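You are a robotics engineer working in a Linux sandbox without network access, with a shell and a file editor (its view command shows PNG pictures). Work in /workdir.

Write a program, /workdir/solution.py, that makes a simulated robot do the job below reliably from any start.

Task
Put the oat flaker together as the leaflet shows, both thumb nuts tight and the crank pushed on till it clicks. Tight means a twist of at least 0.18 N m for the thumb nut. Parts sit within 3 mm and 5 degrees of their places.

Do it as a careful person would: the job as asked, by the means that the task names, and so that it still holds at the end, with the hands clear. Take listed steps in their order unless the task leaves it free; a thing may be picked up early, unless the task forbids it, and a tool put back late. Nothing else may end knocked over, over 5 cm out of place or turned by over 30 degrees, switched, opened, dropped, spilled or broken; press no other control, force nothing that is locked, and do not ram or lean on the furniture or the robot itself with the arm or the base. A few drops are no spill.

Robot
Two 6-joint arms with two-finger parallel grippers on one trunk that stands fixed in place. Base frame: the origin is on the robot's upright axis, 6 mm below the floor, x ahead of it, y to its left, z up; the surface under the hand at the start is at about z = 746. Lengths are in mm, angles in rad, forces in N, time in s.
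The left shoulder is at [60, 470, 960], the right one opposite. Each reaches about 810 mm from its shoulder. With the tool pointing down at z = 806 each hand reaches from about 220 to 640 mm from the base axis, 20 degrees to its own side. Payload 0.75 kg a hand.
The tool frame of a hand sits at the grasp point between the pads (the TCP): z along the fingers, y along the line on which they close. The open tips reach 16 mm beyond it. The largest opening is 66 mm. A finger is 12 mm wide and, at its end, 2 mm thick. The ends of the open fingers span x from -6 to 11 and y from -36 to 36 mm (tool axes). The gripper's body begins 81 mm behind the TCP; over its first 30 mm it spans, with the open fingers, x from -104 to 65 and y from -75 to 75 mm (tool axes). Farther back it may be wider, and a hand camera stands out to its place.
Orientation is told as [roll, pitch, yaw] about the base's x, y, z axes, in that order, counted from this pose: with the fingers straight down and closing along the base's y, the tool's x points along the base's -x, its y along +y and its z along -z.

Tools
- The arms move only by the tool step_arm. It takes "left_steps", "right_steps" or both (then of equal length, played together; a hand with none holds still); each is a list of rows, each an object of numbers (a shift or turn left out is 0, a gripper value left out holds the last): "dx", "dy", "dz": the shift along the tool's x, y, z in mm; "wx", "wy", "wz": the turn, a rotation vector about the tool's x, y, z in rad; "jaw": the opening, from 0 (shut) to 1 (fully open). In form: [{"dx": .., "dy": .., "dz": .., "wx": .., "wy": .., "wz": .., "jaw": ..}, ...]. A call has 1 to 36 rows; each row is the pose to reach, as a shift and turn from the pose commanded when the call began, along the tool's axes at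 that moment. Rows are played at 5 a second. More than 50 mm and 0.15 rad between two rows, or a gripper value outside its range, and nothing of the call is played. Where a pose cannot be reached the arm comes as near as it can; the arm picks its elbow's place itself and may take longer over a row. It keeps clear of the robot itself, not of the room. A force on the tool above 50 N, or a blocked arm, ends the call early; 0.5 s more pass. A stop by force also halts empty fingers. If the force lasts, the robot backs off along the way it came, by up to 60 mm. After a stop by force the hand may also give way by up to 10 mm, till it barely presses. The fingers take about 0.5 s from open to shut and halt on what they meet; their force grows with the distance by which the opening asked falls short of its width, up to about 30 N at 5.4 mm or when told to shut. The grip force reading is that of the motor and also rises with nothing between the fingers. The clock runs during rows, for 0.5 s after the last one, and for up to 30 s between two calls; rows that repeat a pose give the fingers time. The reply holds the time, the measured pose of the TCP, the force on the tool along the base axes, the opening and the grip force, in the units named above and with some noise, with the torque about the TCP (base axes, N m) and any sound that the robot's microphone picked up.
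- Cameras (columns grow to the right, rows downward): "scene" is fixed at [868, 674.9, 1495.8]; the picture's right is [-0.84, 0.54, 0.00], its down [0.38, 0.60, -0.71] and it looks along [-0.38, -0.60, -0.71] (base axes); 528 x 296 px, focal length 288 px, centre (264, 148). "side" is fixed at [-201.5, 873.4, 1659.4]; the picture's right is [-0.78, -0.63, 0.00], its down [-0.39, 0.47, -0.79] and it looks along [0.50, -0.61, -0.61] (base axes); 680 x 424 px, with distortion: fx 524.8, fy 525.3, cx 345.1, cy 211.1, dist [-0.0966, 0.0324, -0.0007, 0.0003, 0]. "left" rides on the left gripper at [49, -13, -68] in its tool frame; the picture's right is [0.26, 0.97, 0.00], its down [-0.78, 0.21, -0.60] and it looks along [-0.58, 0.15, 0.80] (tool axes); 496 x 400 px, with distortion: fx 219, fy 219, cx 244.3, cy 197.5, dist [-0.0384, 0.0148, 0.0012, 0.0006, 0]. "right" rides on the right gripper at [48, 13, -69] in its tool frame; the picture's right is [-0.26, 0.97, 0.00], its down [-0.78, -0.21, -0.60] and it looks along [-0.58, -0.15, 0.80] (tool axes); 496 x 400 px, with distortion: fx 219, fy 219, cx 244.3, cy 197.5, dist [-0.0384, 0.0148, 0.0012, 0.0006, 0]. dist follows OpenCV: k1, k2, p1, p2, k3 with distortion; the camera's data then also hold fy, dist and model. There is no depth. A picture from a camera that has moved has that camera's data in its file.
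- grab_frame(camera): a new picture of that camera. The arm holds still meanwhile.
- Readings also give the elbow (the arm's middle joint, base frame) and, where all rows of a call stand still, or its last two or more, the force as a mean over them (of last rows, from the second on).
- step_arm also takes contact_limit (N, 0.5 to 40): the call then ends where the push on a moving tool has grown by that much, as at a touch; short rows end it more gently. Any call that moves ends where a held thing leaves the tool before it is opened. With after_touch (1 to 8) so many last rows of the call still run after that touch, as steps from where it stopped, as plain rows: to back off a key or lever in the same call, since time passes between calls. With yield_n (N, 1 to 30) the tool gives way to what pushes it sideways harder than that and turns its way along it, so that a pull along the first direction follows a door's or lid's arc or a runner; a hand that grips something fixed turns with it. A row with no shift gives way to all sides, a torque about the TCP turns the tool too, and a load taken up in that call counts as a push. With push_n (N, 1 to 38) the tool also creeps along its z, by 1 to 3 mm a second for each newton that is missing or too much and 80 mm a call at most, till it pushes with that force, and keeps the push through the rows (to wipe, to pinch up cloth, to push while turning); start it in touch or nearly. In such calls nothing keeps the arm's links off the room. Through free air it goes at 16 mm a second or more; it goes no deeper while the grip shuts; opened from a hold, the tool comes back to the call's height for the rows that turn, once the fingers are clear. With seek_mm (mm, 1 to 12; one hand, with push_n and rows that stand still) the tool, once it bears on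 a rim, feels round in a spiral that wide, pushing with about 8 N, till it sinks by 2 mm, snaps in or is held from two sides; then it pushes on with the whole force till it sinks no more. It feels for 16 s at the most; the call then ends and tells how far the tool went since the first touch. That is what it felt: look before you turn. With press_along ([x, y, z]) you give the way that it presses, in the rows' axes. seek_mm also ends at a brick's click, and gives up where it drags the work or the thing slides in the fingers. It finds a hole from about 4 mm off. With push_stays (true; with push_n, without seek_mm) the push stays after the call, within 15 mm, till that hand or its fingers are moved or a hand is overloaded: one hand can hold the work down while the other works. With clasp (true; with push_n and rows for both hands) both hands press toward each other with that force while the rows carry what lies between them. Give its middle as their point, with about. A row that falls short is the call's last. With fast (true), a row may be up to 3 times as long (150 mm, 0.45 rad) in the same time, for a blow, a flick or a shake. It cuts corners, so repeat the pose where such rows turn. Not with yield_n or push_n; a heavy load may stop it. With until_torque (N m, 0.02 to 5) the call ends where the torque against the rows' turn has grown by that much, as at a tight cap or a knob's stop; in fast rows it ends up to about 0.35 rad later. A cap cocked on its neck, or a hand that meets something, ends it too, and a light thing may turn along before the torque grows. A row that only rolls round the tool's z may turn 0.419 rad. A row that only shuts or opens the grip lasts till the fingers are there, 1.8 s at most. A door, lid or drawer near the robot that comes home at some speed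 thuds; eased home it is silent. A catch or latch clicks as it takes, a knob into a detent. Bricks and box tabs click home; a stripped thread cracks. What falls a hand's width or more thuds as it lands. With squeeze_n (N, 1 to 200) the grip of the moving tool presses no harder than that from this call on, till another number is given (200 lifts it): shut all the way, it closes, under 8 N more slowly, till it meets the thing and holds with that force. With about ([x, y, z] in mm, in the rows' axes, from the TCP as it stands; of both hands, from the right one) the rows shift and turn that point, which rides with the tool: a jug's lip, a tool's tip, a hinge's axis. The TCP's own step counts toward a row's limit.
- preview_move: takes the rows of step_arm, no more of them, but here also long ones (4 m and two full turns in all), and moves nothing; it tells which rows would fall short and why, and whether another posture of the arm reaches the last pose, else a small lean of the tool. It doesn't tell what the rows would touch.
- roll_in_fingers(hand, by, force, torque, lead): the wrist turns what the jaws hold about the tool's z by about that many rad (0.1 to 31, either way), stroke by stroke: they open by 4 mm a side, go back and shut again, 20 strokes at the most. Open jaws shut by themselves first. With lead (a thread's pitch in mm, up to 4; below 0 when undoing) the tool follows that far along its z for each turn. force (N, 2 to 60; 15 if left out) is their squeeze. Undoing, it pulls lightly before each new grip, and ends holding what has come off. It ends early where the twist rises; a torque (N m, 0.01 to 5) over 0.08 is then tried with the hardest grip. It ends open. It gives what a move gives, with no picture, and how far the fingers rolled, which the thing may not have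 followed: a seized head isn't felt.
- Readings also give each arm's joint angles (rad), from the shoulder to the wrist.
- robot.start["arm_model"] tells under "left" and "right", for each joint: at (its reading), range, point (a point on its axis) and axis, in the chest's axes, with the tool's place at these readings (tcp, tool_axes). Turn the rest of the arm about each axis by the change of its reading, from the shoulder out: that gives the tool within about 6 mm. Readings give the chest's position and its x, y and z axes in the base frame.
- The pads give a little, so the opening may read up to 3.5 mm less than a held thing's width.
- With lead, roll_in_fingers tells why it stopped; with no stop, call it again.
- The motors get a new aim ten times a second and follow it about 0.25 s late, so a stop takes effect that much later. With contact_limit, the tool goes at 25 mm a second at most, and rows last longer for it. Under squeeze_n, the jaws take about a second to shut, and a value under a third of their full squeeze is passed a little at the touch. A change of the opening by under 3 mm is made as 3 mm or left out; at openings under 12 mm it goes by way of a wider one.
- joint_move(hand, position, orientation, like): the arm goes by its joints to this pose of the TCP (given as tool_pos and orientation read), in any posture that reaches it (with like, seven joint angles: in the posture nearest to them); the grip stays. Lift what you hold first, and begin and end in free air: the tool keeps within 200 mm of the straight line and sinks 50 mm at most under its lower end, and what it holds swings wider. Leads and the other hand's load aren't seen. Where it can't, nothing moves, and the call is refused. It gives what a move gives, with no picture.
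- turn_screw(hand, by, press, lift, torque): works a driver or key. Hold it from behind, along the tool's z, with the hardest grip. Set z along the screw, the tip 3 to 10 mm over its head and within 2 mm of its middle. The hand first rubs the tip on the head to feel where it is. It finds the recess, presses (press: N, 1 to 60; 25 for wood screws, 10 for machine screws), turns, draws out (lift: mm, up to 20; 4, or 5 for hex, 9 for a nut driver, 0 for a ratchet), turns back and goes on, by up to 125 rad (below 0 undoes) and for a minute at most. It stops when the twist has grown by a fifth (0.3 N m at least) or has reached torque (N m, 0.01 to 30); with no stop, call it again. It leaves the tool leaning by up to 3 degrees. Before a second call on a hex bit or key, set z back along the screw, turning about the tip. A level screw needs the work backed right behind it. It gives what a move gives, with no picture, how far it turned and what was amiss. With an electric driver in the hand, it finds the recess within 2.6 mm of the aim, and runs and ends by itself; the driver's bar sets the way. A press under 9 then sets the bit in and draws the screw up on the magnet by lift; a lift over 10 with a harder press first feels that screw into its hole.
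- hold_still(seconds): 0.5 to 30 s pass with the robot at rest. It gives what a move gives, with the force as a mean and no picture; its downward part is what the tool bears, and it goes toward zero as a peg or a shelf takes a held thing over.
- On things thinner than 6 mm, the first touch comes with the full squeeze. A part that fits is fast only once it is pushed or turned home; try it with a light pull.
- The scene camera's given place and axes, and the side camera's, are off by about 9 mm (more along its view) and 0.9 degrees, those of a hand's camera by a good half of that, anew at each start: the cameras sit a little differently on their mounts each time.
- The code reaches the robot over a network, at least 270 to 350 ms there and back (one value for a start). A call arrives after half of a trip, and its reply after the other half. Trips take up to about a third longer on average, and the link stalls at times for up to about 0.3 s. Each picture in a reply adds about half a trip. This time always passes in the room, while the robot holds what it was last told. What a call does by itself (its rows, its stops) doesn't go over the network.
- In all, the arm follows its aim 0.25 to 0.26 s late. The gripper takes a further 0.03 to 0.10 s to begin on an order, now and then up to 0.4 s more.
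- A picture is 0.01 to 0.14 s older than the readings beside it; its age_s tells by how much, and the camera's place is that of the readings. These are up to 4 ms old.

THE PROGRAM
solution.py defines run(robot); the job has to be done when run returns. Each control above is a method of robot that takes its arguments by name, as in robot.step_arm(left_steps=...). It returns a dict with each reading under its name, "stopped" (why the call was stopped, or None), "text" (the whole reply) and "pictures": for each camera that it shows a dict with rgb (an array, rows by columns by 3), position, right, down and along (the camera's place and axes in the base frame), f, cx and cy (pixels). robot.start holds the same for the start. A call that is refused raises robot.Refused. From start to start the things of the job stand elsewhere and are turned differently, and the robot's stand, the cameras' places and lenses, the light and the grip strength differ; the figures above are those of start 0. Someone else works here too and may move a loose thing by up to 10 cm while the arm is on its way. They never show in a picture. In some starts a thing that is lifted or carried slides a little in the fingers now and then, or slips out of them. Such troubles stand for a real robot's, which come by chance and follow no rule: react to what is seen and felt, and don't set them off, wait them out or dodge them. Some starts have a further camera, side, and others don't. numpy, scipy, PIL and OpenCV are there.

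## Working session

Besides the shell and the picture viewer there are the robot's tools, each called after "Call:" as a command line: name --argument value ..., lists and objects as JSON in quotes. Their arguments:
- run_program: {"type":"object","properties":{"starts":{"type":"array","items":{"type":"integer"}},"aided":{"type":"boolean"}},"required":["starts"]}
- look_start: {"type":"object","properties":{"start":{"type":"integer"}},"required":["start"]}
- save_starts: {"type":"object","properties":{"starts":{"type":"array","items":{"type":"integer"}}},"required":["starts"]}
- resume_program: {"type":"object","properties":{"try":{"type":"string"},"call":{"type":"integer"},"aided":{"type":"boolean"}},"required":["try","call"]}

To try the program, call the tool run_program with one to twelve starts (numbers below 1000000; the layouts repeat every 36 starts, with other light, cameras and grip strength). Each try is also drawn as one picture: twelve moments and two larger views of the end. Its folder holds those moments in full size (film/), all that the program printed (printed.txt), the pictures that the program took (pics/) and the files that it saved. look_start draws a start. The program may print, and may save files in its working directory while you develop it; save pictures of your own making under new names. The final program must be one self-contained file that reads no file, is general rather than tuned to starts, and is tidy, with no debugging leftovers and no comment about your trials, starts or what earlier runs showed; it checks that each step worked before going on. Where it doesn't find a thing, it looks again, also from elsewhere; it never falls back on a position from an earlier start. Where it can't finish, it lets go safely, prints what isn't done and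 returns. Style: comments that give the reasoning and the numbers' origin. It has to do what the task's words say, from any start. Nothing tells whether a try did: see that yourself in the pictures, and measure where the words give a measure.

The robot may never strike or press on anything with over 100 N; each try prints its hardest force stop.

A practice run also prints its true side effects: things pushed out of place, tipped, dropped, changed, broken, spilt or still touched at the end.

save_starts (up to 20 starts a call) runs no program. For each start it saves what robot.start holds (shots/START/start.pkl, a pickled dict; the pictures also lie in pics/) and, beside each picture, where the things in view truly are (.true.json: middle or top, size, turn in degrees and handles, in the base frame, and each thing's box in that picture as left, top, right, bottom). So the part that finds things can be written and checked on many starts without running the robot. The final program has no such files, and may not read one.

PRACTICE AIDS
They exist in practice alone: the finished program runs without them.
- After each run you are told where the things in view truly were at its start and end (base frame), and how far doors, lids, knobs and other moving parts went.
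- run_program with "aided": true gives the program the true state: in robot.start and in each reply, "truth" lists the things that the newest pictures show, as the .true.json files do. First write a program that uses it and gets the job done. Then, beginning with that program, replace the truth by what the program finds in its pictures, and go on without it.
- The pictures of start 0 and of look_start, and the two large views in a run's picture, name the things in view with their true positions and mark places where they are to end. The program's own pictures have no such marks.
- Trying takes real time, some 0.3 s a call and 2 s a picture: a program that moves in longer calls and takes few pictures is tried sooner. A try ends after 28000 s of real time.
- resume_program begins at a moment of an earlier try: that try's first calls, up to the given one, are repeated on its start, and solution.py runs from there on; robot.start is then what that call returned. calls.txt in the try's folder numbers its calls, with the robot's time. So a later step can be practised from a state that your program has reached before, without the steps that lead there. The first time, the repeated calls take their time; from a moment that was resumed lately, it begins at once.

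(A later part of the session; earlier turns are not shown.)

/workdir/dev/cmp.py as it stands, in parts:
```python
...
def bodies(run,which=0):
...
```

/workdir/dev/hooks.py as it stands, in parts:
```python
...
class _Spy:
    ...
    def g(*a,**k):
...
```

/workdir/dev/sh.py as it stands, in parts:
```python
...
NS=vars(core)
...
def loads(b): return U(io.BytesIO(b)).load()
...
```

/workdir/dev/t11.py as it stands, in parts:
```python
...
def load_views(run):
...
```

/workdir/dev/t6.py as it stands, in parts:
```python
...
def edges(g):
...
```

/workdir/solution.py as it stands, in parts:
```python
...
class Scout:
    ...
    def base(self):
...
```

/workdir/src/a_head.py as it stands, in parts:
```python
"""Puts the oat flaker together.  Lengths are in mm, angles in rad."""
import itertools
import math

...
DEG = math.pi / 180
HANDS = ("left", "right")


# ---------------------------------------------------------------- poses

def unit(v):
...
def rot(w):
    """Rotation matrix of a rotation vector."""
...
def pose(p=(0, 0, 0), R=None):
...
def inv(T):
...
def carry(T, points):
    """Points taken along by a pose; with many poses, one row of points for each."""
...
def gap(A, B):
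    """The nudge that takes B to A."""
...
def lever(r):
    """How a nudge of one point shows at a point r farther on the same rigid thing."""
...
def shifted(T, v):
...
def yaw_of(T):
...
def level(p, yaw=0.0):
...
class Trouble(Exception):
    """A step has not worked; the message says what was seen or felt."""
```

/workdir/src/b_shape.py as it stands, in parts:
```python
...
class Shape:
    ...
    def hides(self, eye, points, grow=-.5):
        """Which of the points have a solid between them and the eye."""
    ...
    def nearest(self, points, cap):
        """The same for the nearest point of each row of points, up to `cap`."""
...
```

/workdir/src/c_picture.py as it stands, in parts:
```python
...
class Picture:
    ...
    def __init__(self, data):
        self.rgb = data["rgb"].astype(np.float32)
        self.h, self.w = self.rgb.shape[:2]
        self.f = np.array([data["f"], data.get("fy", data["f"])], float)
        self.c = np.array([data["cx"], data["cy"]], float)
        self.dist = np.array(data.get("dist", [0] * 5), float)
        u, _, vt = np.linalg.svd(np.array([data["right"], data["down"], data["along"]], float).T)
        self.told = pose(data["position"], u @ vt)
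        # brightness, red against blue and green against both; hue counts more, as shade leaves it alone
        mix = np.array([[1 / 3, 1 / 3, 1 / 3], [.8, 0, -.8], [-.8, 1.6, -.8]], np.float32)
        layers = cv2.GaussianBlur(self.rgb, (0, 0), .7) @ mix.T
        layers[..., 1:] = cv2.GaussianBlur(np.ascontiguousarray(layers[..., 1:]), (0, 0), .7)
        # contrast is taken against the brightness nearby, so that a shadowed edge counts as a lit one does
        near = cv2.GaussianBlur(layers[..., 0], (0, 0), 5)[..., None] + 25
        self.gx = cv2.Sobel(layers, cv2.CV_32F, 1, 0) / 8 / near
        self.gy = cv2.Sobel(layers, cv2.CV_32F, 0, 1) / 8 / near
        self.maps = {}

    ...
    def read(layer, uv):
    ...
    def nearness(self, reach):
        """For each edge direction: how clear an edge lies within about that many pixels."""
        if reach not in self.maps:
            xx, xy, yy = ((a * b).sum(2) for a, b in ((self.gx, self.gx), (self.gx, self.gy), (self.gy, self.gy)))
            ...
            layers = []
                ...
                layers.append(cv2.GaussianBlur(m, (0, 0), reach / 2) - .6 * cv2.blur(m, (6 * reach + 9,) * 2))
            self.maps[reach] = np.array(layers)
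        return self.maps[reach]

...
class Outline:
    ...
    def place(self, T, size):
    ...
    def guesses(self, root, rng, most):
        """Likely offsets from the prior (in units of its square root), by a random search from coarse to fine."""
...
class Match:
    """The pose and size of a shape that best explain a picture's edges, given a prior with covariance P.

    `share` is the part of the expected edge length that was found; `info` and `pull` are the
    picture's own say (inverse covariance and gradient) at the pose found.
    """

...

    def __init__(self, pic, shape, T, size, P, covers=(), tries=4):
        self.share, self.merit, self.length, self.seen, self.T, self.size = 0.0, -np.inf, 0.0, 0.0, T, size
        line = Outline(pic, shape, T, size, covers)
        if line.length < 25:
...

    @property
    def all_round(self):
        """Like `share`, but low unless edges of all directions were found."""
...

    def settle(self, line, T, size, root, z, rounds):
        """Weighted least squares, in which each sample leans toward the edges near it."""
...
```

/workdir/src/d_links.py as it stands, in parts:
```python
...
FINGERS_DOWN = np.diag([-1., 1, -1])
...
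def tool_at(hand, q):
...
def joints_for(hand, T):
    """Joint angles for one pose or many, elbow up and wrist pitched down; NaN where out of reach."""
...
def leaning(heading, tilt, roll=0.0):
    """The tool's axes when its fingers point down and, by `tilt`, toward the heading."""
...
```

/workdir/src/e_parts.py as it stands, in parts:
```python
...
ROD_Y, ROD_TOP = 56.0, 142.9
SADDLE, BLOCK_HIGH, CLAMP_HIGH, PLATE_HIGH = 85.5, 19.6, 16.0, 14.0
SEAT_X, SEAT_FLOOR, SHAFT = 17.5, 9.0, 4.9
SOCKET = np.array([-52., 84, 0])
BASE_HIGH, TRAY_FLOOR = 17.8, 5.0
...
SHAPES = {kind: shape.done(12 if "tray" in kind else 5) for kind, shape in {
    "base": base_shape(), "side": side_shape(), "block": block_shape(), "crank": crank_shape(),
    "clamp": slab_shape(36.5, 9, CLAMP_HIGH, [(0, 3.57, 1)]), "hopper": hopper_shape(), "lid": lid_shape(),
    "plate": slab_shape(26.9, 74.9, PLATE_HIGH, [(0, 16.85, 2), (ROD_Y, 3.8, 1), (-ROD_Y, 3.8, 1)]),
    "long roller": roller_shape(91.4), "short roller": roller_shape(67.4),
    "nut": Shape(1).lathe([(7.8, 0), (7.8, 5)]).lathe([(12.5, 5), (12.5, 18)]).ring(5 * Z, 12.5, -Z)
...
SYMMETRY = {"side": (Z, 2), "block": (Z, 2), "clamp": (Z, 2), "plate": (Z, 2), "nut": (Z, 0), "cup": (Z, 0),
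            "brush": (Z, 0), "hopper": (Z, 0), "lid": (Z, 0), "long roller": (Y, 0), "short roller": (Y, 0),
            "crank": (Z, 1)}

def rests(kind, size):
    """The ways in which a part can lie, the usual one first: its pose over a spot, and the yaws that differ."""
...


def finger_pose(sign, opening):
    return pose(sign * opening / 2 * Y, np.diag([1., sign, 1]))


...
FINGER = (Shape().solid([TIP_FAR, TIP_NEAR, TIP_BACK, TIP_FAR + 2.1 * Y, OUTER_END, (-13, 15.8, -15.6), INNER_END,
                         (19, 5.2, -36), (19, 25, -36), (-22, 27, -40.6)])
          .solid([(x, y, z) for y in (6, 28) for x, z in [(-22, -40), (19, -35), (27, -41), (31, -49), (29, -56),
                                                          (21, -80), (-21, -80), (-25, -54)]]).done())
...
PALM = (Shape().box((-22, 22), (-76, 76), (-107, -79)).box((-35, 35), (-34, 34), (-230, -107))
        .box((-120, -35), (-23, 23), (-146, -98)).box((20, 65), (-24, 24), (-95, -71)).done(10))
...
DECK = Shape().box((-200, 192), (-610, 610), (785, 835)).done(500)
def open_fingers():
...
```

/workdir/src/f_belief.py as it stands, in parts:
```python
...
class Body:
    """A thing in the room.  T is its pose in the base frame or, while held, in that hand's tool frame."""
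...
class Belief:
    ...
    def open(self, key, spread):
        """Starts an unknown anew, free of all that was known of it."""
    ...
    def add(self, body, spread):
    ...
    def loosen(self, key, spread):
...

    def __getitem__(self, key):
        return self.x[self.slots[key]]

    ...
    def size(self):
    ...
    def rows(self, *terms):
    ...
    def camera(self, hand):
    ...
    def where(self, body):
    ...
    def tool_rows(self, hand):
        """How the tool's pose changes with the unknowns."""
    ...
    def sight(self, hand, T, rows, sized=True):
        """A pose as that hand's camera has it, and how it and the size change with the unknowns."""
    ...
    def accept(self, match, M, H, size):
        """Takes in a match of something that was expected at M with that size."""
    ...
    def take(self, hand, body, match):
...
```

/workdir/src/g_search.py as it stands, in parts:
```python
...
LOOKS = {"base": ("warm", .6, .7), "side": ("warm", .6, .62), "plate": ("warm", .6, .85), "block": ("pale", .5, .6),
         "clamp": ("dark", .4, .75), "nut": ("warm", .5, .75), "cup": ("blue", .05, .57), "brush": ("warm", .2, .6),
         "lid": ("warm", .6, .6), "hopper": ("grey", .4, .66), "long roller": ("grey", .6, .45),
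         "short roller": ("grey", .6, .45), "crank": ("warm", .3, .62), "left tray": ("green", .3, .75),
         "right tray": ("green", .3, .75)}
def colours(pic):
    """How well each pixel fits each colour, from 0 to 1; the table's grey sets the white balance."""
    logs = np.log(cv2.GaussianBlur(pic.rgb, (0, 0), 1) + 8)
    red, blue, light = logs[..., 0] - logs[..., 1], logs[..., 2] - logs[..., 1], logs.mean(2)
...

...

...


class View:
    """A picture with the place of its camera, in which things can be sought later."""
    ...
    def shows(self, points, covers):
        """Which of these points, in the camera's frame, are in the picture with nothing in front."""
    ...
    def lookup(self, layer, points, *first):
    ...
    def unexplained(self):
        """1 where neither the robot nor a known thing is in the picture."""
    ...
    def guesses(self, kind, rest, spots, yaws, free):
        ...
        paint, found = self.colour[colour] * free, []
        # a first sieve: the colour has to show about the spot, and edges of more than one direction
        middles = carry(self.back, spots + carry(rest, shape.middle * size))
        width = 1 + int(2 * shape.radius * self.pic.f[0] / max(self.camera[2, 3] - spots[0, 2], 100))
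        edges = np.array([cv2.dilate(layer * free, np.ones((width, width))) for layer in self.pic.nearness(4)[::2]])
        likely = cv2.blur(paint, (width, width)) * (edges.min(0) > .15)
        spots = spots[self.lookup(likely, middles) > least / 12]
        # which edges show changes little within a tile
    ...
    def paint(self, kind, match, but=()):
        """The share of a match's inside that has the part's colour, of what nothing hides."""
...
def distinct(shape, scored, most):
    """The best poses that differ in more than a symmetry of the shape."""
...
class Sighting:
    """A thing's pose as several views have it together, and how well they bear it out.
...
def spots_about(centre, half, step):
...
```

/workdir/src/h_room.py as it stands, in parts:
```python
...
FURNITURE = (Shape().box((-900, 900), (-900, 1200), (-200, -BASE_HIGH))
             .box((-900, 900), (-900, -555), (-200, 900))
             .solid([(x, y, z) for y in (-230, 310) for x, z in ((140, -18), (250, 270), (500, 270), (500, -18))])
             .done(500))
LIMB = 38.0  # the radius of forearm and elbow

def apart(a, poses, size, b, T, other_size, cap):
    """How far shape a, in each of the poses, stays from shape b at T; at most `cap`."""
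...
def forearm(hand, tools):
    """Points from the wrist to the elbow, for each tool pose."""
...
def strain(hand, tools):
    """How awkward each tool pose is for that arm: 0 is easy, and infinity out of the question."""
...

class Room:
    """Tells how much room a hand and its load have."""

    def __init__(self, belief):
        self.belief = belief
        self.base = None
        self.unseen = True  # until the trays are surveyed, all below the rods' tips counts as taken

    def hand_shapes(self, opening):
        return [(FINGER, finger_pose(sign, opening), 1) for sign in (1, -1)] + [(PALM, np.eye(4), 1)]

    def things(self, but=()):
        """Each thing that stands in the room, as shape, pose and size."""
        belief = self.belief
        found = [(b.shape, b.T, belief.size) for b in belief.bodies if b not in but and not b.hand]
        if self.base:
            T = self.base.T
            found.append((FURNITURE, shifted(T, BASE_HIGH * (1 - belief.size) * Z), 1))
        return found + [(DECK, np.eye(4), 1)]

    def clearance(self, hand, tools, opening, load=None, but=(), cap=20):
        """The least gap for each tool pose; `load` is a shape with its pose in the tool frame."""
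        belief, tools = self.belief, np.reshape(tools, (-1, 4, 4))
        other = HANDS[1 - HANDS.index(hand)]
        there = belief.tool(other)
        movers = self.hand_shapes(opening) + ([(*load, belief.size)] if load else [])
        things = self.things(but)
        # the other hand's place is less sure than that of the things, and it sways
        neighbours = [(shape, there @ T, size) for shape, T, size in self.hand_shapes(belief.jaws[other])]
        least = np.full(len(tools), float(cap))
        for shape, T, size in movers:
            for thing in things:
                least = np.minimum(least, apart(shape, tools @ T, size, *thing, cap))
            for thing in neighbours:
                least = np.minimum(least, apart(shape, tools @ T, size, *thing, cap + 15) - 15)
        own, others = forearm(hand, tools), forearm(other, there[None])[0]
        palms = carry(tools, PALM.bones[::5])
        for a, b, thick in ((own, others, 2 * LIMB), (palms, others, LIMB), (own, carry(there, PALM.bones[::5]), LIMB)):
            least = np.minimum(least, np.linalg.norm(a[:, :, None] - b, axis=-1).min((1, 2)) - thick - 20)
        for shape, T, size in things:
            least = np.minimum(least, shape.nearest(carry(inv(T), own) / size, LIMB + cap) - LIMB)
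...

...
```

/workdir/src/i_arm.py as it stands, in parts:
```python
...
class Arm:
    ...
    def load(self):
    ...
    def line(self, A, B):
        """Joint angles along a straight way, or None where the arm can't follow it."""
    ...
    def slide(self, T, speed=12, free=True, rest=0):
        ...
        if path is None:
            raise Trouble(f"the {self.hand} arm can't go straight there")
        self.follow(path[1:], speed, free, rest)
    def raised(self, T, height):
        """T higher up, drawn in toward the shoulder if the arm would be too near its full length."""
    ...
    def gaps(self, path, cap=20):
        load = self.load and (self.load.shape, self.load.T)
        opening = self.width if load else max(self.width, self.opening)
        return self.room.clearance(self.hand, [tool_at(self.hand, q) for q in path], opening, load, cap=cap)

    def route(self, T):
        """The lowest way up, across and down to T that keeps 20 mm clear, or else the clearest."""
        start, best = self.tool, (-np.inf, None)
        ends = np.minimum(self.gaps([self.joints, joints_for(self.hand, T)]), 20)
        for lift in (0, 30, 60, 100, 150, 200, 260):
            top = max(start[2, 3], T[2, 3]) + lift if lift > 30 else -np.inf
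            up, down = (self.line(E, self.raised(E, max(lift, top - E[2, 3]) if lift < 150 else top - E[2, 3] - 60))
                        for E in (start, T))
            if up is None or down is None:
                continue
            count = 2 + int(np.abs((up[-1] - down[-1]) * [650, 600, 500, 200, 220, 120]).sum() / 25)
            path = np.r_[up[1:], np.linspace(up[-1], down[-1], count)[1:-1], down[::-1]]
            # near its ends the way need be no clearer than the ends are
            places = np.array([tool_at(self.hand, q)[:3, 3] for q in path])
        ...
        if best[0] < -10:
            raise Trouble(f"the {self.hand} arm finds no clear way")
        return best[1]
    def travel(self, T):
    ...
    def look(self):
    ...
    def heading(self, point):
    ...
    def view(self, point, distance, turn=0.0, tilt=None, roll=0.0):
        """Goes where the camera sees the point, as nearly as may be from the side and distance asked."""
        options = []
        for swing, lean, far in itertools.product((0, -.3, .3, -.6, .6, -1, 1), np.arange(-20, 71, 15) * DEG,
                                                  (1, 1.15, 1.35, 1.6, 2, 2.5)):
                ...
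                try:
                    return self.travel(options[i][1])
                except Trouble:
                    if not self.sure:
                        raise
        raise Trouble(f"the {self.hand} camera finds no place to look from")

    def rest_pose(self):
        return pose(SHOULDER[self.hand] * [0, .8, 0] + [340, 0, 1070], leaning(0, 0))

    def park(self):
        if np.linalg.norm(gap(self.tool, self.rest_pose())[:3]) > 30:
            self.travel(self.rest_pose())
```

```bash
cd /workdir
python - <<'EOF'
p='/workdir/src/c_picture.py'; s=open(p).read()
s=s.replace('self.rgb = data["rgb"].astype(np.float32)','self.rgb = data["rgb"]').replace("cv2.GaussianBlur(self.rgb, (0, 0), .7) @ mix.T","cv2.GaussianBlur(self.rgb.astype(np.float32), (0, 0), .7) @ mix.T").replace("self.maps[reach] = np.array(layers)","self.maps[reach] = np.array(layers, np.float16)")
s=s.replace("self.share, self.merit, self.length, self.seen, self.T, self.size = 0.0, -np.inf, 0.0, 0.0, T, size","self.share = self.all_round = self.length = self.seen = self.surprise = 0.0\n        self.merit, self.T, self.size = -np.inf, T, size")
a=s.index('    @property\n    def all_round'); b=s.index('    def settle(')
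s=s[:a].rstrip('\n')+'''
                found, expected = (np.linalg.det(line.normal.T * w * line.weight @ line.normal) for w in (line.found, 1))
                self.all_round = math.sqrt(max(found, 0) / (expected + 1e-9))

'''+s[b:]
s=s.replace('''    `share` is the part of the expected edge length that was found; `info` and `pull` are the
    picture's own say (inverse covariance and gradient) at the pose found.''','''    `share` is the part of the expected edge length that was found; `all_round` is the like, but
    low unless edges of all directions were.  `seen` is the part that nothing hides.  `info` and
    `pull` are the picture's own say (inverse covariance and gradient) at the pose found.''')
open(p,'w').write(s)

p='/workdir/src/g_search.py'; s=open(p).read()
s=s.replace("cv2.GaussianBlur(pic.rgb, (0, 0), 1)","cv2.GaussianBlur(pic.rgb.astype(np.float32), (0, 0), 1)")
s=s.replace('''        # a first sieve: the colour has to show about the spot, and edges of more than one direction
''','''        # a first sieve: about the spot there is the colour, table or tray, and edges of all directions
''').replace('''        likely = cv2.blur(paint, (width, width)) * (edges.min(0) > .15)
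''','''        ground = cv2.blur(self.colour["pale"] + self.colour["green"], (width + 20, width + 20))
        likely = cv2.blur(paint, (width, width)) * (edges.min(0) > .15) * (ground > .2)
''')
open(p,'w').write(s)

p='/workdir/src/e_parts.py'; s=open(p).read()
a=s.index('def rests('); b=s.index('def finger_pose')
s=s[:a]+'''def turned(T, axis, steps):
    return T @ np.array([pose(R=rot(a * axis)) for a in np.linspace(0, 2 * math.pi, steps or 24, endpoint=False)])


# How a part lies when laid out (the crank flat, nuts also aslant on a tray's rim), and how
# else it may after a fall: turns from upright, in degrees.
LAID_OUT = {"crank": [-90 * Y], "nut": [0 * X, 35 * X]}
FALLEN = {"side": [90 * X, 90 * Y], "block": [90 * X, 180 * X], "clamp": [90 * X], "nut": [90 * X, 180 * X],
          "cup": [86 * X, 180 * X], "brush": [89 * X], "hopper": [57 * X, 90 * X, 180 * X],
          "lid": [149 * X, 180 * X], "crank": [90 * Y]}


def rests(kind, size, fallen=False):
    """The ways in which a part can lie: its pose over a spot, and the yaws that differ."""
    shape, (axis, steps), found = SHAPES[kind], SYMMETRY[kind], []
    for turn in LAID_OUT.get(kind, [0 * X]) + FALLEN.get(kind, []) * fallen:
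        R = rot(turn * DEG)
        foot = np.r_[(R @ shape.middle)[:2], (shape.hull @ R[2]).min()]
        step = min(30 * DEG, 9 / shape.radius)
        period = 2 * math.pi if abs(R[2] @ axis) < .99 else 2 * math.pi / steps if steps else step
        found.append((pose(-foot * size, R), np.arange(0, period, step)))
    return found


'''+s[b:]
open(p,'w').write(s)

p='/workdir/src/f_belief.py'; s=open(p).read()
s=s.replace('''    def __getitem__(''','''    def jolt(self, bodies, spread):
        """These bodies may have moved as one, by a nudge of the first."""
        A = self.rows(*[(body, lever(body.T[:3, 3] - bodies[0].T[:3, 3]).T) for body in bodies])
        self.P += A.T * np.square(spread) @ A

    def __getitem__(''')
open(p,'w').write(s)

p='/workdir/src/h_room.py'; s=open(p).read()
a=s.index('class Room'); 
s=s[:a]+'''class Room:
    """Tells how much room a hand and its load have."""

    def __init__(self, belief):
        self.belief = belief
        self.frame = None  # where the base stood at first
        self.unseen = True  # until the trays are surveyed, all below the rods' tips counts as taken

    @property
    def table(self):
        return self.frame[2, 3] - BASE_HIGH * self.belief.size

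    @staticmethod
    def hand_shapes(opening):
        """Each with its pose in the tool frame and a margin: the palm's shape is known less well."""
        return [(FINGER, finger_pose(sign, opening), 0) for sign in (1, -1)] + [(PALM, np.eye(4), 4)]

    def things(self, but=()):
        """Each thing that stands in the room, as shape, pose and size."""
        found = [(b.shape, b.T, self.belief.size) for b in self.belief.bodies if b not in but and not b.hand]
        if self.frame is not None:
            found.append((FURNITURE, shifted(self.frame, BASE_HIGH * (1 - self.belief.size) * Z), 1))
        return found + [(DECK, np.eye(4), 1)]

    def beside(self, tools, opening, things, cap):
        """The least gap between the gripper and these things, for each tool pose."""
        return np.min([np.full(len(tools), float(cap))] + [
            apart(shape, tools @ T, 1, *thing, cap + margin) - margin
            for shape, T, margin in self.hand_shapes(opening) for thing in things], 0)

    def clearance(self, hand, tools, opening, load=None, but=(), cap=20):
        """The least gap about the whole arm and its load, for each tool pose."""
        belief, tools, things = self.belief, np.reshape(tools, (-1, 4, 4)), self.things(but)
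        there = belief.tool(OTHER[hand])
        # the other hand's place is less sure than that of the things, and it sways
        neighbours = [(shape, there @ T, 1) for shape, T, _ in self.hand_shapes(belief.jaws[OTHER[hand]])]
        gaps = [self.beside(tools, opening, things, cap), self.beside(tools, opening, neighbours, cap + 12) - 12]
        if load:
            gaps += [apart(load.shape, tools @ load.T, belief.size, *thing, cap) for thing in things + neighbours]
        own, others = forearm(hand, tools), forearm(OTHER[hand], there[None])[0]
        palms = carry(tools, PALM.bones[::5])
        for a, b, thick in ((own, others, 2 * LIMB), (palms, others, LIMB), (own, carry(there, PALM.bones[::5]), LIMB)):
            gaps.append(np.linalg.norm(a[:, :, None] - b, axis=-1).min((1, 2)) - thick - 20)
        gaps += [shape.nearest(carry(inv(T), own) / size, LIMB + cap) - LIMB for shape, T, size in things]
        if self.unseen and self.frame is not None:
            lowest = np.minimum(palms[..., 2].min(1), carry(tools, [(0, 36, 16), (0, -36, 16)])[..., 2].min(1))
            gaps.append(lowest - self.frame[2, 3] - ROD_TOP - 10)
        return np.nan_to_num(np.min(gaps, 0), nan=-99)

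    def free(self, shape, T, but=(), cap=20):
        """The gap about a part at T, lifted a little off what it stands on."""
        return min(apart(shape, shifted(T, 3 * Z)[None], self.belief.size, *thing, cap)[0]
                   for thing in self.things(but) if thing[0] is not FURNITURE)


'''
open(p,'w').write(s)
p='/workdir/src/a_head.py'; s=open(p).read()
s=s.replace('HANDS = ("left", "right")\n','HANDS = ("left", "right")\nOTHER = {"left": "right", "right": "left"}\nSIDE = {"left": 1, "right": -1}\n')
s=s.replace('''    """A step has not worked; the message says what was seen or felt."""
''','''    """A step has not worked; the message says what was seen or felt."""


class NoWay(Trouble):
    """A move was not begun, as there is no room or reach for it."""
''')
open(p,'w').write(s)

p='/workdir/src/i_arm.py'; s=open(p).read()
s=s.replace('''raise Trouble(f"the {self.hand} arm can't go straight there")''','''raise NoWay(f"the {self.hand} arm can't go straight there")''')
s=s.replace('''        load = self.load and (self.load.shape, self.load.T)
        opening = self.width if load else max(self.width, self.opening)
        return self.room.clearance(self.hand, [tool_at(self.hand, q) for q in path], opening, load, cap=cap)
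''','''        opening = max(self.width, self.opening)
        return self.room.clearance(self.hand, [tool_at(self.hand, q) for q in path], opening, self.load, cap=cap)
''')
a=s.index('    def route('); b=s.index('            count = 2 + int(np.abs((up[-1]')
s=s[:a]+'''    def route(self, T):
        """The lowest way up, across and down to T that keeps 20 mm clear, or else the clearest."""
        start, best = self.tool, (-np.inf, None)
        ends = np.minimum(self.gaps([self.joints, joints_for(self.hand, T)]), 20)
        higher = max(start[2, 3], T[2, 3])
        # things may have been moved since they were seen, so an empty hand crosses above them all
        far = self.room.frame is not None and not self.load and np.linalg.norm(gap(T, start)[:2]) > 80
        least = self.room.table + 170 if far else -np.inf
        for lift, top in [(0, least), (30, least)] + [(30, max(higher + h, least)) for h in (0, 40, 90, 150, 220)]:
            up, down = (self.line(E, self.raised(E, max(lift, top - E[2, 3]))) for E in (start, T))
            if up is None or down is None:
                continue
'''+s[b:]
s=s.replace('raise Trouble(f"the {self.hand} arm finds no clear way")','raise NoWay(f"the {self.hand} arm finds no clear way")')
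s=s.replace('''                try:
                    return self.travel(options[i][1])
                except Trouble:
                    if not self.sure:
                        raise
        raise Trouble(f"the {self.hand} camera''','''                with contextlib.suppress(NoWay):
                    return self.travel(options[i][1])
        raise NoWay(f"the {self.hand} camera''')
s=s.replace('''        options = []
        for swing''','''        options, self.opening = [], self.opening if self.load else 66.0
        for swing''')
open(p,'w').write(s)
p='/workdir/src/a_head.py'; s=open(p).read(); s=s.replace("import itertools\n","import contextlib\nimport itertools\n"); open(p,'w').write(s)
EOF
cat > src/j_scout.py <<'EOF'
# ---------------------------------------------------------------- seeing the work

# On which side of the base each kind of part is laid out, and how many there are.
KIT = {"side": ("left", 2), "plate": ("left", 1), "cup": ("left", 1), "clamp": ("left", 2), "block": ("left", 2),
       "nut": ("left", 2), "brush": ("left", 1), "lid": ("right", 1), "hopper": ("right", 1),
       "long roller": ("right", 1), "short roller": ("right", 1), "crank": ("right", 1)}


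class Scout:
    """Finds the base, the trays and the parts, and keeps the belief about them fresh."""

    def __init__(self, belief, room, arms):
        self.belief, self.room, self.arms = belief, room, arms
        self.base, self.seated = None, dict.fromkeys(HANDS, 0)

    def of_kind(self, *kinds):
        return [body for body in self.belief.bodies if body.kind in kinds]

    @property
    def trays(self):
        return self.of_kind("left tray", "right tray")

    @property
    def flaker(self):
        return [self.base] + [body for body in self.belief.bodies if body.fitted]

    @property
    def loose(self):
        return [body for body in self.of_kind(*KIT) if not body.fitted and not body.hand]

    def lacks(self, kind):
        return len(self.of_kind(kind)) < KIT[kind][1]

    def on_base(self, point):
        return carry(self.base.T, np.multiply(point, self.belief.size))

    def floor_under(self, points):
        """The height of the tray's floor or the table under each point."""
        height = np.full(len(points), self.on_base(-BASE_HIGH * Z)[2])
        for tray in self.trays:
            inside = (np.abs(carry(inv(tray.T), points)[:, :2]) < np.array([165, 140]) * self.belief.size).all(1)
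            height[inside] += TRAY_FLOOR * self.belief.size
        return height

    def check_seat(self, arm, pic):
        """The open fingers in the picture tell how the camera sits on the hand."""
        belief, hand = self.belief, arm.hand
        if self.seated[hand] < 3 and arm.width > 65.5:
            M, H = belief.sight(hand, arm.tool, belief.tool_rows(hand), sized=False)
            match = Match(pic, open_fingers(), M, 1.0, H @ belief.P @ H.T + belief.FLOOR / 4, tries=8)
            if match.share > .6 and match.surprise < 5:
                belief.accept(match, M, H, 1.0)
                self.seated[hand] += 1

    def refresh(self, arm, pic, body, extra=None):
        """Takes in a body if the picture shows it about where it is expected.

        Gives True if so, False if it is plainly not there, and None if the picture can't tell.
        """
        match, usual = self.belief.match(arm.hand, pic, body, extra), LOOKS[body.kind][2]
        if match.share > .7 * usual and match.length > 45 and match.seen > .2 and match.surprise < 5:
            if extra is not None:
                self.belief.loosen(body, extra)
            self.belief.take(arm.hand, body, match)
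            return True
        return False if match.seen > .6 and match.length > 60 and match.all_round < .5 * usual else None

    def glance(self, arm):
        """A picture, with the camera's place checked against the base and the sides on it."""
        pic = arm.look()
        self.check_seat(arm, pic)
        for body in self.flaker:
            if body.kind in ("base", "side", "plate"):
                self.refresh(arm, pic, body)
        return pic

    def review(self, arm, pic):
        """Checks the loose things near the camera, and forgets those that are gone; gives these."""
        eye, gone = self.belief.camera(arm.hand)[:3, 3], []
        for body in sorted(self.trays + self.loose, key=lambda b: -b.shape.radius):
            if np.linalg.norm(body.T[:3, 3] - eye) < 300 + body.shape.radius:
                if self.refresh(arm, pic, body) is False and not self.refresh(arm, pic, body, (5, 5, 1, .03, .03, .15)):
                    self.belief.bodies.remove(body)
                    gone.append(body)
        return gone

    def find_base(self):
        arm, belief = self.arms["right"], self.belief
        for x, y in ((380, -80), (420, -10), (330, -190), (300, -60), (450, -150)):
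            arm.travel(pose((x, y, 1070), leaning(.3, 20 * DEG)))
            pic = arm.look()
            self.check_seat(arm, pic)
            view = View(belief, "right", pic)
            # the table is at about 746, give or take the robot's stand and the uncorrected arm
            rough = view.guesses("base", np.eye(4), spots_about(pose((490, -60, 760)), (200, 240), 8),
                                 np.arange(-24, 25, 6) * DEG, view.unexplained())
            P = np.diag(np.square((12, 12, 20, .05, .05, .06)))
            matches = [view.match(SHAPES["base"], T, P) for T in distinct(SHAPES["base"], rough, 6)]
            for match in sorted(matches, key=lambda m: -m.share):
                if match.share > .5 and match.seen > .6 and view.paint("base", match) > .6:
                    T = view.camera @ match.T
                    self.base = belief.add(Body("base", level(T[:3, 3], yaw_of(T))), (40, 40, 30, .0005, .0005, .15))
                    belief.take("right", self.base, match)
                    self.room.frame = self.base.T
                    return
        raise Trouble("the base is not to be seen")

    def calibrate(self, arm):
        """Views of the base from several sides tell the joints' zero errors apart from the base's place."""
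        inward, good = -SIDE[arm.hand], 0
        for turn, tilt, roll in ((0, 25, 0), (.7, 5, 0), (-.8, 35, 0), (-.2, 55, 1.3), (.3, 45, -1), (-.4, 15, .5),
                                 (0, 40, 0), (.5, 25, 0)):
            arm.view(self.on_base((0, 0, 40)), 215, turn * inward, tilt * DEG, roll * inward)
            pic = arm.look()
            self.check_seat(arm, pic)
            match = self.belief.match(arm.hand, pic, self.base, tries=4 if good > 1 else 12)
            if match.share > .52 and match.seen > .5:
                self.belief.take(arm.hand, self.base, match)
                self.room.frame = self.base.T
                good += 1
            if good >= 5:
                return
        if good < 3:
            raise Trouble(f"the {arm.hand} camera can't make out the base")

    def green_oblong(self, views, side):
        """The tray's pose on that side of the base that covers most green and least bare table, and how much."""
        step, half = 5, 90
        centre = self.room.frame @ pose((60, side * 500, -BASE_HIGH))
        spots = spots_about(centre, (step * half,) * 2, step) + TRAY_FLOOR * Z
        votes, voters = np.zeros(len(spots)), np.full(len(spots), 1e-3)
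        for view in views:
            points = carry(view.back, spots)
            shown = view.shows(points, view.robot)
            votes += shown * view.lookup(view.colour["green"] - .7 * view.colour["pale"], points)
            voters += shown
        plan, best = (votes / voters).reshape(2 * half + 1, -1).astype(np.float32), (-np.inf, None)
        box = tuple(round(length * self.belief.size / step) for length in (280, 330))
        for degrees in range(-88, 90, 2):
            askew = cv2.warpAffine(plan, cv2.getRotationMatrix2D((half, half), -degrees, 1), plan.shape)
            _, most, _, (v, u) = cv2.minMaxLoc(cv2.blur(askew, box, borderType=cv2.BORDER_CONSTANT))
            if most > best[0]:
                best = most, centre @ level(0 * Z, degrees * DEG) @ pose(step * np.array([u - half, v - half, 0]))
        return best

    def seek_tray(self, views, hand):
        """Takes in that side's tray if the views bear it out; gives where it most likely is."""
        kind = hand + " tray"
        if self.of_kind(kind):
            return self.of_kind(kind)[0].T
        cover, T = self.green_oblong(views, SIDE[hand])
        sighting = Sighting(kind, T, (6, 6, 1.5, .004, .004, .03), views)
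        if cover > .55 and sighting.merit > .6:
            self.belief.add(Body(kind, sighting.T), (2, 2, 1, .003, .003, .008))
        return T if cover > .15 else self.room.frame @ pose((-30, SIDE[hand] * 320, -BASE_HIGH))

    def seek(self, views, kind, fallen):
        """Finds as many parts of a kind as are missing, on the table and the trays."""
        # small parts may stand aslant on a tray's rim
        shape, lean = SHAPES[kind], .2 if kind in ("nut", "cup") else .1 if fallen else .05
        spread = (4, 4, 3, lean, lean, .15)
        for view in views[::-1]:
            if not self.lacks(kind):
                return
            if (kind, fallen) not in view.leads:
                under = level(view.camera[:3, 3] + 100 * view.camera[:3, 2])
                spots = spots_about(under, (340, 340), 4 if shape.radius < 40 else 6)
                # the cradles hold the rollers 4 mm above the floor
                spots[:, 2] = self.floor_under(spots) + 3 * ("roller" in kind)
                spots = spots[carry(inv(self.room.frame), spots)[:, 0] > -240]
                free = view.unexplained()
                rough = [guess for rest, yaws in rests(kind, self.belief.size, fallen)
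                         for guess in view.guesses(kind, rest, spots, yaws, free)]
                view.leads[kind, fallen] = [T for T in distinct(shape, rough, 8 if fallen else 5)
                                            if Sighting(kind, T, spread, [view]).merit > .4]
            order = sorted(views, key=lambda other: other is not view)
            sightings = [Sighting(kind, T, spread, order) for T in view.leads[kind, fallen]]
            for best in sorted(sightings, key=lambda s: -s.merit):
                if best.merit > .72 and self.lacks(kind) and self.room.free(shape, best.T, self.trays) > -3:
                    self.belief.add(Body(kind, best.T), (3, 3, 2, .05, .05, .05))

    def survey(self, hand, kinds, near=None):
        """Looks about a point, or that side's tray, till no part of these kinds is missing; says if none is."""
        arm, views, side = self.arms[hand], [], SIDE[hand]
        self.arms[OTHER[hand]].park()
        self.room.unseen = True
        outlooks = [(-100, -70, -.3, 0), (-100, 100, .2, 0), (80, 100, .4, 10), (80, -70, -.4, 10), (-10, 10, .9, 25),
                    (-10, 10, -.8, 25), (-170, 10, 0, -10), (170, 10, 0, 15), (-20, -170, -.6, 5), (-20, 200, .6, 5)]
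        if near is not None:
            outlooks = [(0, 0, -.4, 5), (0, 0, .6, 15)] + outlooks
        try:
            for i, (ahead, out, turn, tilt) in enumerate(outlooks):
                tray = self.seek_tray(views if i >= 4 else [], hand)
                point = (tray[:3, 3] if near is None else near) + self.room.frame[:3, :3] @ [ahead, side * out, 0]
                with contextlib.suppress(NoWay):
                    arm.view(point, 300, yaw_of(self.room.frame) - arm.heading(point) + side * turn, tilt * DEG)
                    pic = self.glance(arm)
                    kinds = set(kinds) | {body.kind for body in self.review(arm, pic)}
                    views = views[-5:] + [View(self.belief, hand, pic)]
                if i >= 3:
                    self.seek_tray(views, hand)
                if i >= 1 and (self.of_kind(hand + " tray") or i >= 6):
                    for kind in filter(kinds.__contains__, KIT):
                        self.seek(views, kind, fallen=near is not None or i >= 7)
                    if not any(self.lacks(kind) for kind in KIT if kind in kinds):
                        return True
            return False
        finally:
            self.room.unseen = False

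    def find_again(self, gone):
        """Seeks things that are not where they were: first there, then about the trays and the base."""
        last = np.r_[gone[0].T[:2, 3], self.room.table]
        hand = "left" if last[1] > 0 else "right"
        places = [(hand, last)] * (len(self.trays) == 2) + [(hand, None), (OTHER[hand], None)]
        for hand, near in places + [(hand, self.on_base(-BASE_HIGH * Z))]:
            if self.survey(hand, list(filter(self.lacks, KIT)), near):
                return
        raise Trouble("not to be seen: " + ", ".join(filter(self.lacks, KIT)))


EOF
cat > src/k_plan.py <<'EOF'
# ---------------------------------------------------------------- choosing a grip

PAD = np.array([3.2, 0, 11])  # the middle of what grips, in the tool frame: the fingers touch near their tips
# Where a part may be pinched: the point between the pads, the line on which they close, the
# width there, and what it costs beside the best place.
PINCHES = {
    "side": [((0, 0, 76), Y, 18, 0)], "block": [((0, 0, 11), Y, 18, 0)], "clamp": [((0, 0, 10), Y, 18, 0)],
    "plate": [((0, y, 8.5), X, 53.8, y / 70) for y in (0, 30, 55)], "nut": [((0, 0, 12), X, 25, 0)],
    "cup": [((0, 0, 44), X, 55, 0), ((26, 0, 44), X, 3, .8)], "brush": [((0, 0, 66), X, 15, 0)],
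    "long roller": [((0, -1, 0), X, 34, 0)], "short roller": [((0, 0, 0), X, 34, 0)],
    "hopper": [((46, 0, 76), X, 2.7, 0)], "lid": [((0, 0, 31), X, 24, 0)],
    "crank": [((0, -10, 0), rot(a * DEG * Y) @ Z, 21.6, 0) for a in (-30, -15, 0, 15, 30)],
}


class Grips:
    """All ways of holding a kind of part, as tool poses in the part's frame."""

    def __init__(self, kind, size):
        found, part = [], (SHAPES[kind], np.eye(4), size)
        for point, axis, width, cost in PINCHES[kind]:
            first = Y if kind == "crank" else -Z
            # a thin wall can only be reached from above its rim
            leans = np.arange(-45, 46, 7.5) if width < 6 else np.arange(-180, 180, 7.5)
            for lean, sign in itertools.product(leans * DEG, (1, -1)):
                z = rot(lean * axis) @ first
                R = np.c_[np.cross(sign * axis, z), sign * axis, z]
                G = pose(np.multiply(point, size) - R @ PAD, R)
                shapes = Room.hand_shapes(width * size + 6)[2 * (width < 6):]
                if all(apart(shape, (G @ T)[None], 1, *part, 5)[0] > margin + .5 for shape, T, margin in shapes):
                    found.append((G, width * size, cost))
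        self.poses, self.widths, self.costs = (np.array(column) for column in zip(*found))


def withdrawn(tools, distance):
    """Tool poses drawn back and up, in the plane between the fingers."""
    y, z = tools[..., :3, 1], tools[..., :3, 2]
    back = tools.copy()
    back[..., :3, 3] += distance * unit(Z - y[..., 2:] * y - z)
    return back


class Stop:
    """A place where a part is taken up or set down, with the cost of each grip there for each hand.

    `poses` are the part's equivalent poses, `lift` is its straight way out and `spare` how much
    wider than the part the fingers open.  Room is checked only for grips that a plan would use.
    """

    def __init__(self, planner, poses, lift, spare, toll=0.0):
        self.planner, self.poses, self.lift, self.spare, self.toll = planner, poses, lift, spare, toll
        self.tools = poses[None] @ planner.grips.poses[:, None]
        down = -self.tools[..., 2, 2]
        fit = down > .25
        self.costs = np.full((2,) + down.shape, np.inf)
        self.checked = np.zeros(self.costs.shape, bool)
        for cost, hand in zip(self.costs, HANDS):
            # upright is steadiest; with the camera on the far side the wrist is wound up
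            cost[fit] = strain(hand, self.way(self.tools[fit])).max(0) + 1.5 * (1 - down[fit])
            cost += planner.grips.costs[:, None] / 2

    def way(self, tools):
        lifts = [np.pad(t * self.lift[:, None], ((0, 1), (3, 0))) for t in (0, .5, 1)]
        return np.array([tools + lift for lift in lifts] + [withdrawn(tools, 25), withdrawn(tools, 55)])

    def check(self, side, grip):
        """Adds the cost of tight room to that grip's best poses; says if there was any left to check."""
        costs, checked, planner = self.costs[side, grip], self.checked[side, grip], self.planner
        if checked[costs.argmin()]:
            return False
        some = [i for i in np.argsort(costs) if np.isfinite(costs[i]) and not checked[i]][:6]
        tools = self.way(self.tools[grip, some]).reshape(-1, 4, 4)
        opening = min(66, planner.grips.widths[grip] + self.spare)
        any_gap = planner.room.clearance(HANDS[side], tools, opening, but=[planner.body], cap=3, alone=True)
        loose_gap = planner.room.beside(tools, opening, planner.neighbours, 12)
        any_gap, loose_gap = (g.reshape(-1, len(some)).min(0) for g in (any_gap, loose_gap))
        costs[some] += np.where(any_gap > -.5, .25 * (3 - any_gap) ** 1.5 + 2.5 * (1 - loose_gap / 12) ** 2, np.inf)
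        checked[some] = True
        return True


class Planner:
    """Finds the hand and grip that take a part to its seat, if need be by way of spots on the table."""

    REGRIP = 3.0  # the cost of setting a part down and taking it anew

    def __init__(self, scout, body):
        self.scout, self.room, self.body, self.size = scout, scout.room, body, scout.belief.size
        self.grips = Grips(body.kind, self.size)
        self.neighbours = [(b.shape, b.T, self.size) for b in scout.loose if b is not body]

    def stop_at(self, T, toll=0.0):
        return Stop(self, turned(T, *SYMMETRY[self.body.kind]), 40 * Z, 10, toll)

    def spots(self):
        """Free places on the table before the base, where both arms reach, and on the trays."""
        body, scout, found = self.body, self.scout, []
        ways = [way for way in rests(body.kind, self.size, True) if np.abs(way[0][2, :3]).max() > .99]
        fallen = np.abs(body.T[2, :3] - ways[0][0][2, :3]).max() > .75
        points = carry(self.room.frame, [(-140, y, 0) for y in (0, 50, -50, 100, -100)]
                       + [(x, y, 0) for x in (-120, -40, 40) for y in (240, -240)])
        points[:, 2] = scout.floor_under(points)
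        for point, (rest, yaws) in itertools.product(points, ways if fallen else ways[:1]):
            for yaw in np.arange(0, yaws[-1] + .01, 30 * DEG):
                T = level(point, yaw) @ rest
                if self.room.free(body.shape, T, [body] + scout.trays) > 12 and self.room.free(body.shape, T, [body]) > 1:
                    found.append(self.stop_at(T, self.REGRIP))
        return found

    @staticmethod
    def cheapest(start, spots, goal):
        """The cost and the legs (from, to, hand's number, grip) of the best way, as far as costs are known."""
        holding, ways = start.costs.min(2), []
        there = np.array([spot.costs.min(2) for spot in spots])
        came, best = [], (np.inf, [])
        for _ in range(4 if spots else 1):
            total = holding + goal.costs.min(2)
            if total.min() < best[0]:
                grip, to, legs = np.unravel_index(total.argmin(), total.shape), goal, []
                for taken_at, put_with in zip(came[::-1], ways[::-1]):
                    legs.insert(0, (spots[taken_at[grip]], to, *grip))
                    to, grip = legs[0][0], np.unravel_index(put_with[taken_at[grip]], total.shape)
                best = total.min(), [(start, to, *grip)] + legs
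            if spots:
                put = (holding + there).reshape(len(spots), -1)
                taken = there + (put.min(1) + [spot.toll for spot in spots])[:, None, None]
                ways.append(put.argmin(1))
                came.append(taken.argmin(0))
                holding = taken.min(0)
        return best

    def first_leg(self, seats, lift):
        """The cost in all, the hand, its grip and the width, and the spot to go to first (None: the seat)."""
        start, goal, spots = self.stop_at(self.body.T), Stop(self, seats, lift, 4), []
        while True:
            cost, legs = self.cheapest(start, spots, goal)
            if any(stop.check(side, grip) for *ends, side, grip in legs for stop in ends):
                continue
            if cost > self.REGRIP + .5 and not spots and (spots := self.spots()):
                continue
            if not legs:
                raise NoWay(f"no grip takes the {self.body.kind} to its place")
            _, to, side, grip = legs[0]
            tool = start.tools[grip, start.costs[side, grip].argmin()]
            return cost, HANDS[side], tool, self.grips.widths[grip], None if to is goal else to.poses


EOF
python - <<'EOF'
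p='/workdir/src/h_room.py'; s=open(p).read()
s=s.replace('''    def clearance(self, hand, tools, opening, load=None, but=(), cap=20):
        """The least gap about the whole arm and its load, for each tool pose."""''','''    def clearance(self, hand, tools, opening, load=None, but=(), cap=20, alone=False):
        """The least gap about the whole arm and its load, for each tool pose; alone: with the other arm parked."""''')
s=s.replace("there = belief.tool(OTHER[hand])","there = PARKED[OTHER[hand]] if alone else belief.tool(OTHER[hand])")
s=s.replace('''LIMB = 38.0''','''PARKED = {hand: pose((340, 376 * SIDE[hand], 1070), FINGERS_DOWN) for hand in HANDS}
LIMB = 38.0''')
open(p,'w').write(s)
p='/workdir/src/i_arm.py'; s=open(p).read()
a=s.index('    def rest_pose')
s=s[:a]+'''    def park(self):
        if np.linalg.norm(gap(self.tool, PARKED[self.hand])[:3]) > 50:
            self.travel(PARKED[self.hand])


'''
open(p,'w').write(s)
EOF
cat > src/l_steps.py <<'EOF'
# ---------------------------------------------------------------- the leaflet

GROOVE, RECESS = 6.0, 3.0
BLOCK_Z = SADDLE - GROOVE
AXLE_Z, CLAMP_Z = BLOCK_Z + SEAT_FLOOR + SHAFT, BLOCK_Z + BLOCK_HIGH
PLATE_Z = CLAMP_Z + CLAMP_HIGH
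NUT_Z = PLATE_Z + PLATE_HIGH
HOPPER_Z = NUT_Z - 16


class Step:
    """A part's seat on the base.  It comes in against `way`, and meets its guide `mouth` before the seat.

    `drop` is how far before the seat it may be let go, where the fingers have no room to go on.
    """

    def __init__(self, kind, seat, mouth, drop=0.0, way=Z):
        self.kind, self.seat, self.mouth, self.drop, self.way = kind, np.array(seat, float), mouth, drop, way
        self.name = kind if KIT[kind][1] == 1 else ("left " if seat[1] > 0 else "right ") + kind
        self.body, self.done = None, False


def leaflet():
    def pair(kind, z, drop=0.0):
        return [Step(kind, (0, y, z), ROD_TOP - z, drop) for y in (ROD_Y, -ROD_Y)]

    # The two rollers are one step; with the rear one in first, the hand can lean away from it.
    return ([Step("cup", (0, 0, -RECESS), RECESS)] + pair("side", -GROOVE) + pair("block", BLOCK_Z)
            + [Step("short roller", (SEAT_X, 0, AXLE_Z), 10, 2), Step("long roller", (-SEAT_X, 0, AXLE_Z), 10, 2)]
            + pair("clamp", CLAMP_Z, 3) + [Step("plate", (0, 0, PLATE_Z), ROD_TOP - PLATE_Z)] + pair("nut", NUT_Z)
            + [Step("hopper", (0, 0, HOPPER_Z), 16), Step("lid", (0, 0, HOPPER_Z + 78), 8),
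               Step("crank", (-SEAT_X, -73, AXLE_Z), 18.4, way=-Y), Step("brush", SOCKET, 21.7)])


EOF
cat > dev/t14.py <<'EOF'
# dry planning of all steps
from t11 import *
def prepared(run):
    f='/workdir/dev/prep_%s.pkl'%run
    if os.path.exists(f): return loads(open(f,'rb').read())
    def fix(j): j.scout.base=j.room.base; j.room.frame=j.room.base.T; j.scout.__dict__.pop('trays',None); return j
    import t11,sh
    l0=sh.loads; sh.loads=lambda b: fix(l0(b))
    job,V=load_views(run); sh.loads=l0
    for h in HANDS:
        job.scout.seek_tray(V[h],h); [job.scout.seek(V[h],k,False) for k in KIT if KIT[k][0]==h]
    class P(pickle.Pickler):
        def persistent_id(s,o):
            if isinstance(o,type) and NS.get(o.__name__) is o: return ('c',o.__name__)
            if isinstance(o,Shape): return ('s',[k for k,v in SHAPES.items() if v is o][0])
    P(open(f,'wb')).dump(job); return job
if __name__=='__main__':
  for run in sys.argv[1:]:
    t=time.time(); job=prepared(run); sc=job.scout; B=job.belief; job.room.unseen=False; out=[]
    print(run,'base',sc.base.T[:3,3].round(),'t %.0f'%(time.time()-t),'trays',len(sc.trays),'MISSING',[k for k in KIT if sc.lacks(k)]); t0=time.time()
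    for st in leaflet():
        cand=[b for b in sc.loose if b.kind==st.kind]
        if not cand: continue
        T=sc.base.T@pose(st.seat*B.size); u=sc.base.T[:3,:3]@st.way; b=cand[0]; t=time.time()
        try:
            c,h,tool,w,spot=Planner(sc,b).first_leg(turned(shifted(T,u*st.drop),*((Y,0) if st.kind=='crank' else SYMMETRY[st.kind])),u*(st.mouth*B.size+10))
            out.append('%s %.1f %s%s t%d%s'%(st.kind[:5],c,h[0],'' if spot is None else '>',math.acos(-tool[2,2])/DEG,' (%ds)'%(time.time()-t) if time.time()-t>3 else ''))
        except NoWay: out.append(st.kind+' NOWAY (%ds)'%(time.time()-t))
        b.T=T; b.fitted=True
    print('   ','; '.join(out),'| %.0fs'%(time.time()-t0))
EOF
cd dev; (python t14.py 011_start{1,2,3,8,9} > /tmp/a.txt 2>&1 &  python t14.py 011_start{4,5,7,10,14} > /tmp/b.txt 2>&1; wait); cat /tmp/a.txt /tmp/b.txt | tail -32
```

```text
011_start1 base [523.  26. 754.] t 26 trays 0 MISSING ['clamp', 'block', 'nut']
    cup 0.8 l t36; side 1.0 l t23; side 3.7 l> t0; block 0.3 l t22; short 0.5 r t5; long  0.5 r t0; clamp 1.3 l t22; plate 1.4 l t22; nut 0.1 l t14; hoppe 0.7 r t36; lid 0.9 r t42; crank 4.5 r t21 (4s); brush 0.2 l t22 | 7s
011_start2 base [ 438. -135.  762.] t 14 trays 1 MISSING []
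    cup 1.7 l t52; side 3.1 l> t8; side 3.0 l> t0; block 3.0 l> t0; block 3.2 l> t15; short 0.1 r t15; long  0.6 r t1; clamp 4.9 l> t7; clamp 3.9 l> t15; plate 4.6 l> t0; nut 0.6 l t32; nut 3.0 l> t2; hoppe 0.0 r t0; lid 0.0 r t7; crank 10.4 r> t16 (22s); brush 0.2 l t22 | 28s
011_start3 base [ 498. -111.  752.] t 11 trays 2 MISSING []
    cup 2.1 l t45; side 3.4 l> t7; side 3.1 l> t7; block 3.7 l> t23; block NOWAY (0s); short 0.1 r t3; long  0.6 r t2; clamp 4.5 l> t0; clamp 3.5 l> t0; plate 4.6 l> t3; nut 4.1 l> t24; nut 3.0 l> t3; hoppe 0.0 r t5; lid 0.1 r t11; crank 4.4 r t21 (9s); brush 0.2 l t22 | 16s
011_start8 base [535.  27. 767.] t 21 trays 2 MISSING []
    cup 1.2 l t44; side 1.5 l t29; side 4.0 l> t0; block 0.8 l t22; block 4.7 l> t1; short 0.5 r t7; long  0.5 r t0; clamp 0.6 l t29; clamp 4.0 l> t0; plate 1.5 l t30; nut 0.3 l t18; nut 0.8 l t32; hoppe 0.8 r t36; lid 0.9 r t43; crank 3.7 r t21; brush 0.2 l t22 | 6s
011_start9 base [498. -13. 769.] t 17 trays 0 MISSING ['block']
    cup 1.1 l t38; side 1.8 l t29; side 3.4 l> t0; block NOWAY (0s); short 0.2 r t8; long  0.5 r t1; clamp 2.2 l t22; clamp 4.0 l> t3; plate 1.9 l t37; nut 0.8 l t20; nut 1.3 l t38; hoppe 0.4 r t29; lid 0.5 r t27; crank 5.9 r> t0 (15s); brush 0.2 l t23 | 20s
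011_start4 base [ 486. -141.  755.] t 11 trays 0 MISSING []
    cup 3.1 l t51; side 3.5 l> t15; side 3.1 l> t14; block 3.4 l> t22; block 3.7 l> t37; short 0.0 r t6; long  0.6 r t1; clamp 5.1 l> t7; clamp 4.0 l> t6; plate 2.2 r t22; nut 1.3 l t41; nut 3.0 l t23; hoppe 0.0 r t1; lid 0.1 r t14; crank 6.6 r> t10 (21s); brush 0.4 l t29 | 25s
011_start5 base [485. -40. 770.] t 9 trays 2 MISSING []
    cup 1.1 l t33; side 2.0 l t30; side 3.2 l> t0; block 0.5 l t29; block NOWAY (0s); short 0.1 r t8; long  0.6 r t16; clamp 4.7 l> t1; clamp 3.9 l> t22; plate 2.6 l t45; nut 0.2 l t17; nut 2.6 l t41; hoppe 0.2 r t22; lid 0.4 r t29; crank 4.3 r> t6 (5s); brush 0.2 l t22 | 10s
011_start7 base [486.  17. 763.] t 20 trays 0 MISSING []
    cup 0.9 l t30; side 0.5 l t22; side 3.5 l> t0; block 0.2 l t15; block 2.6 l t52; short 0.3 r t8; long  0.5 r t1; clamp 1.8 l t22; clamp 4.5 l> t21; plate 1.5 l t22; nut 1.0 l t15; nut 0.3 l t3; hoppe 0.4 r t29; lid 0.6 r t37; crank 5.8 r> t1 (12s); brush 0.2 l t22 | 16s
011_start10 base [483.   7. 759.] t 21 trays 1 MISSING ['nut']
    cup 0.8 l t29; side 1.2 l t22; side 3.3 l> t0; block 0.4 l t15; block 3.3 l> t0; short 0.2 r t7; long  0.5 r t0; clamp NOWAY (0s); clamp 7.1 l> t15; plate 1.4 l t22; nut 0.7 l t1; hoppe 0.4 r t21; lid 0.4 r t27; crank 4.7 r> t6 (7s); brush 0.2 l t22 | 12s
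011_start14 base [ 398. -123.  755.] t 10 trays 1 MISSING []
    cup 1.9 l t45; side 3.0 l> t0; side 3.0 l> t0; block 1.5 l t37; block 3.3 l> t1; short 0.0 r t9; long  0.6 r t7; clamp 2.2 r t37; clamp 4.4 l> t0; plate NOWAY (0s); nut 1.4 l t17; nut 1.4 l t47; hoppe 0.0 r t1; lid 0.0 r t1; crank 5.4 r> t1 (7s); brush 0.2 l t22 | 14s
```

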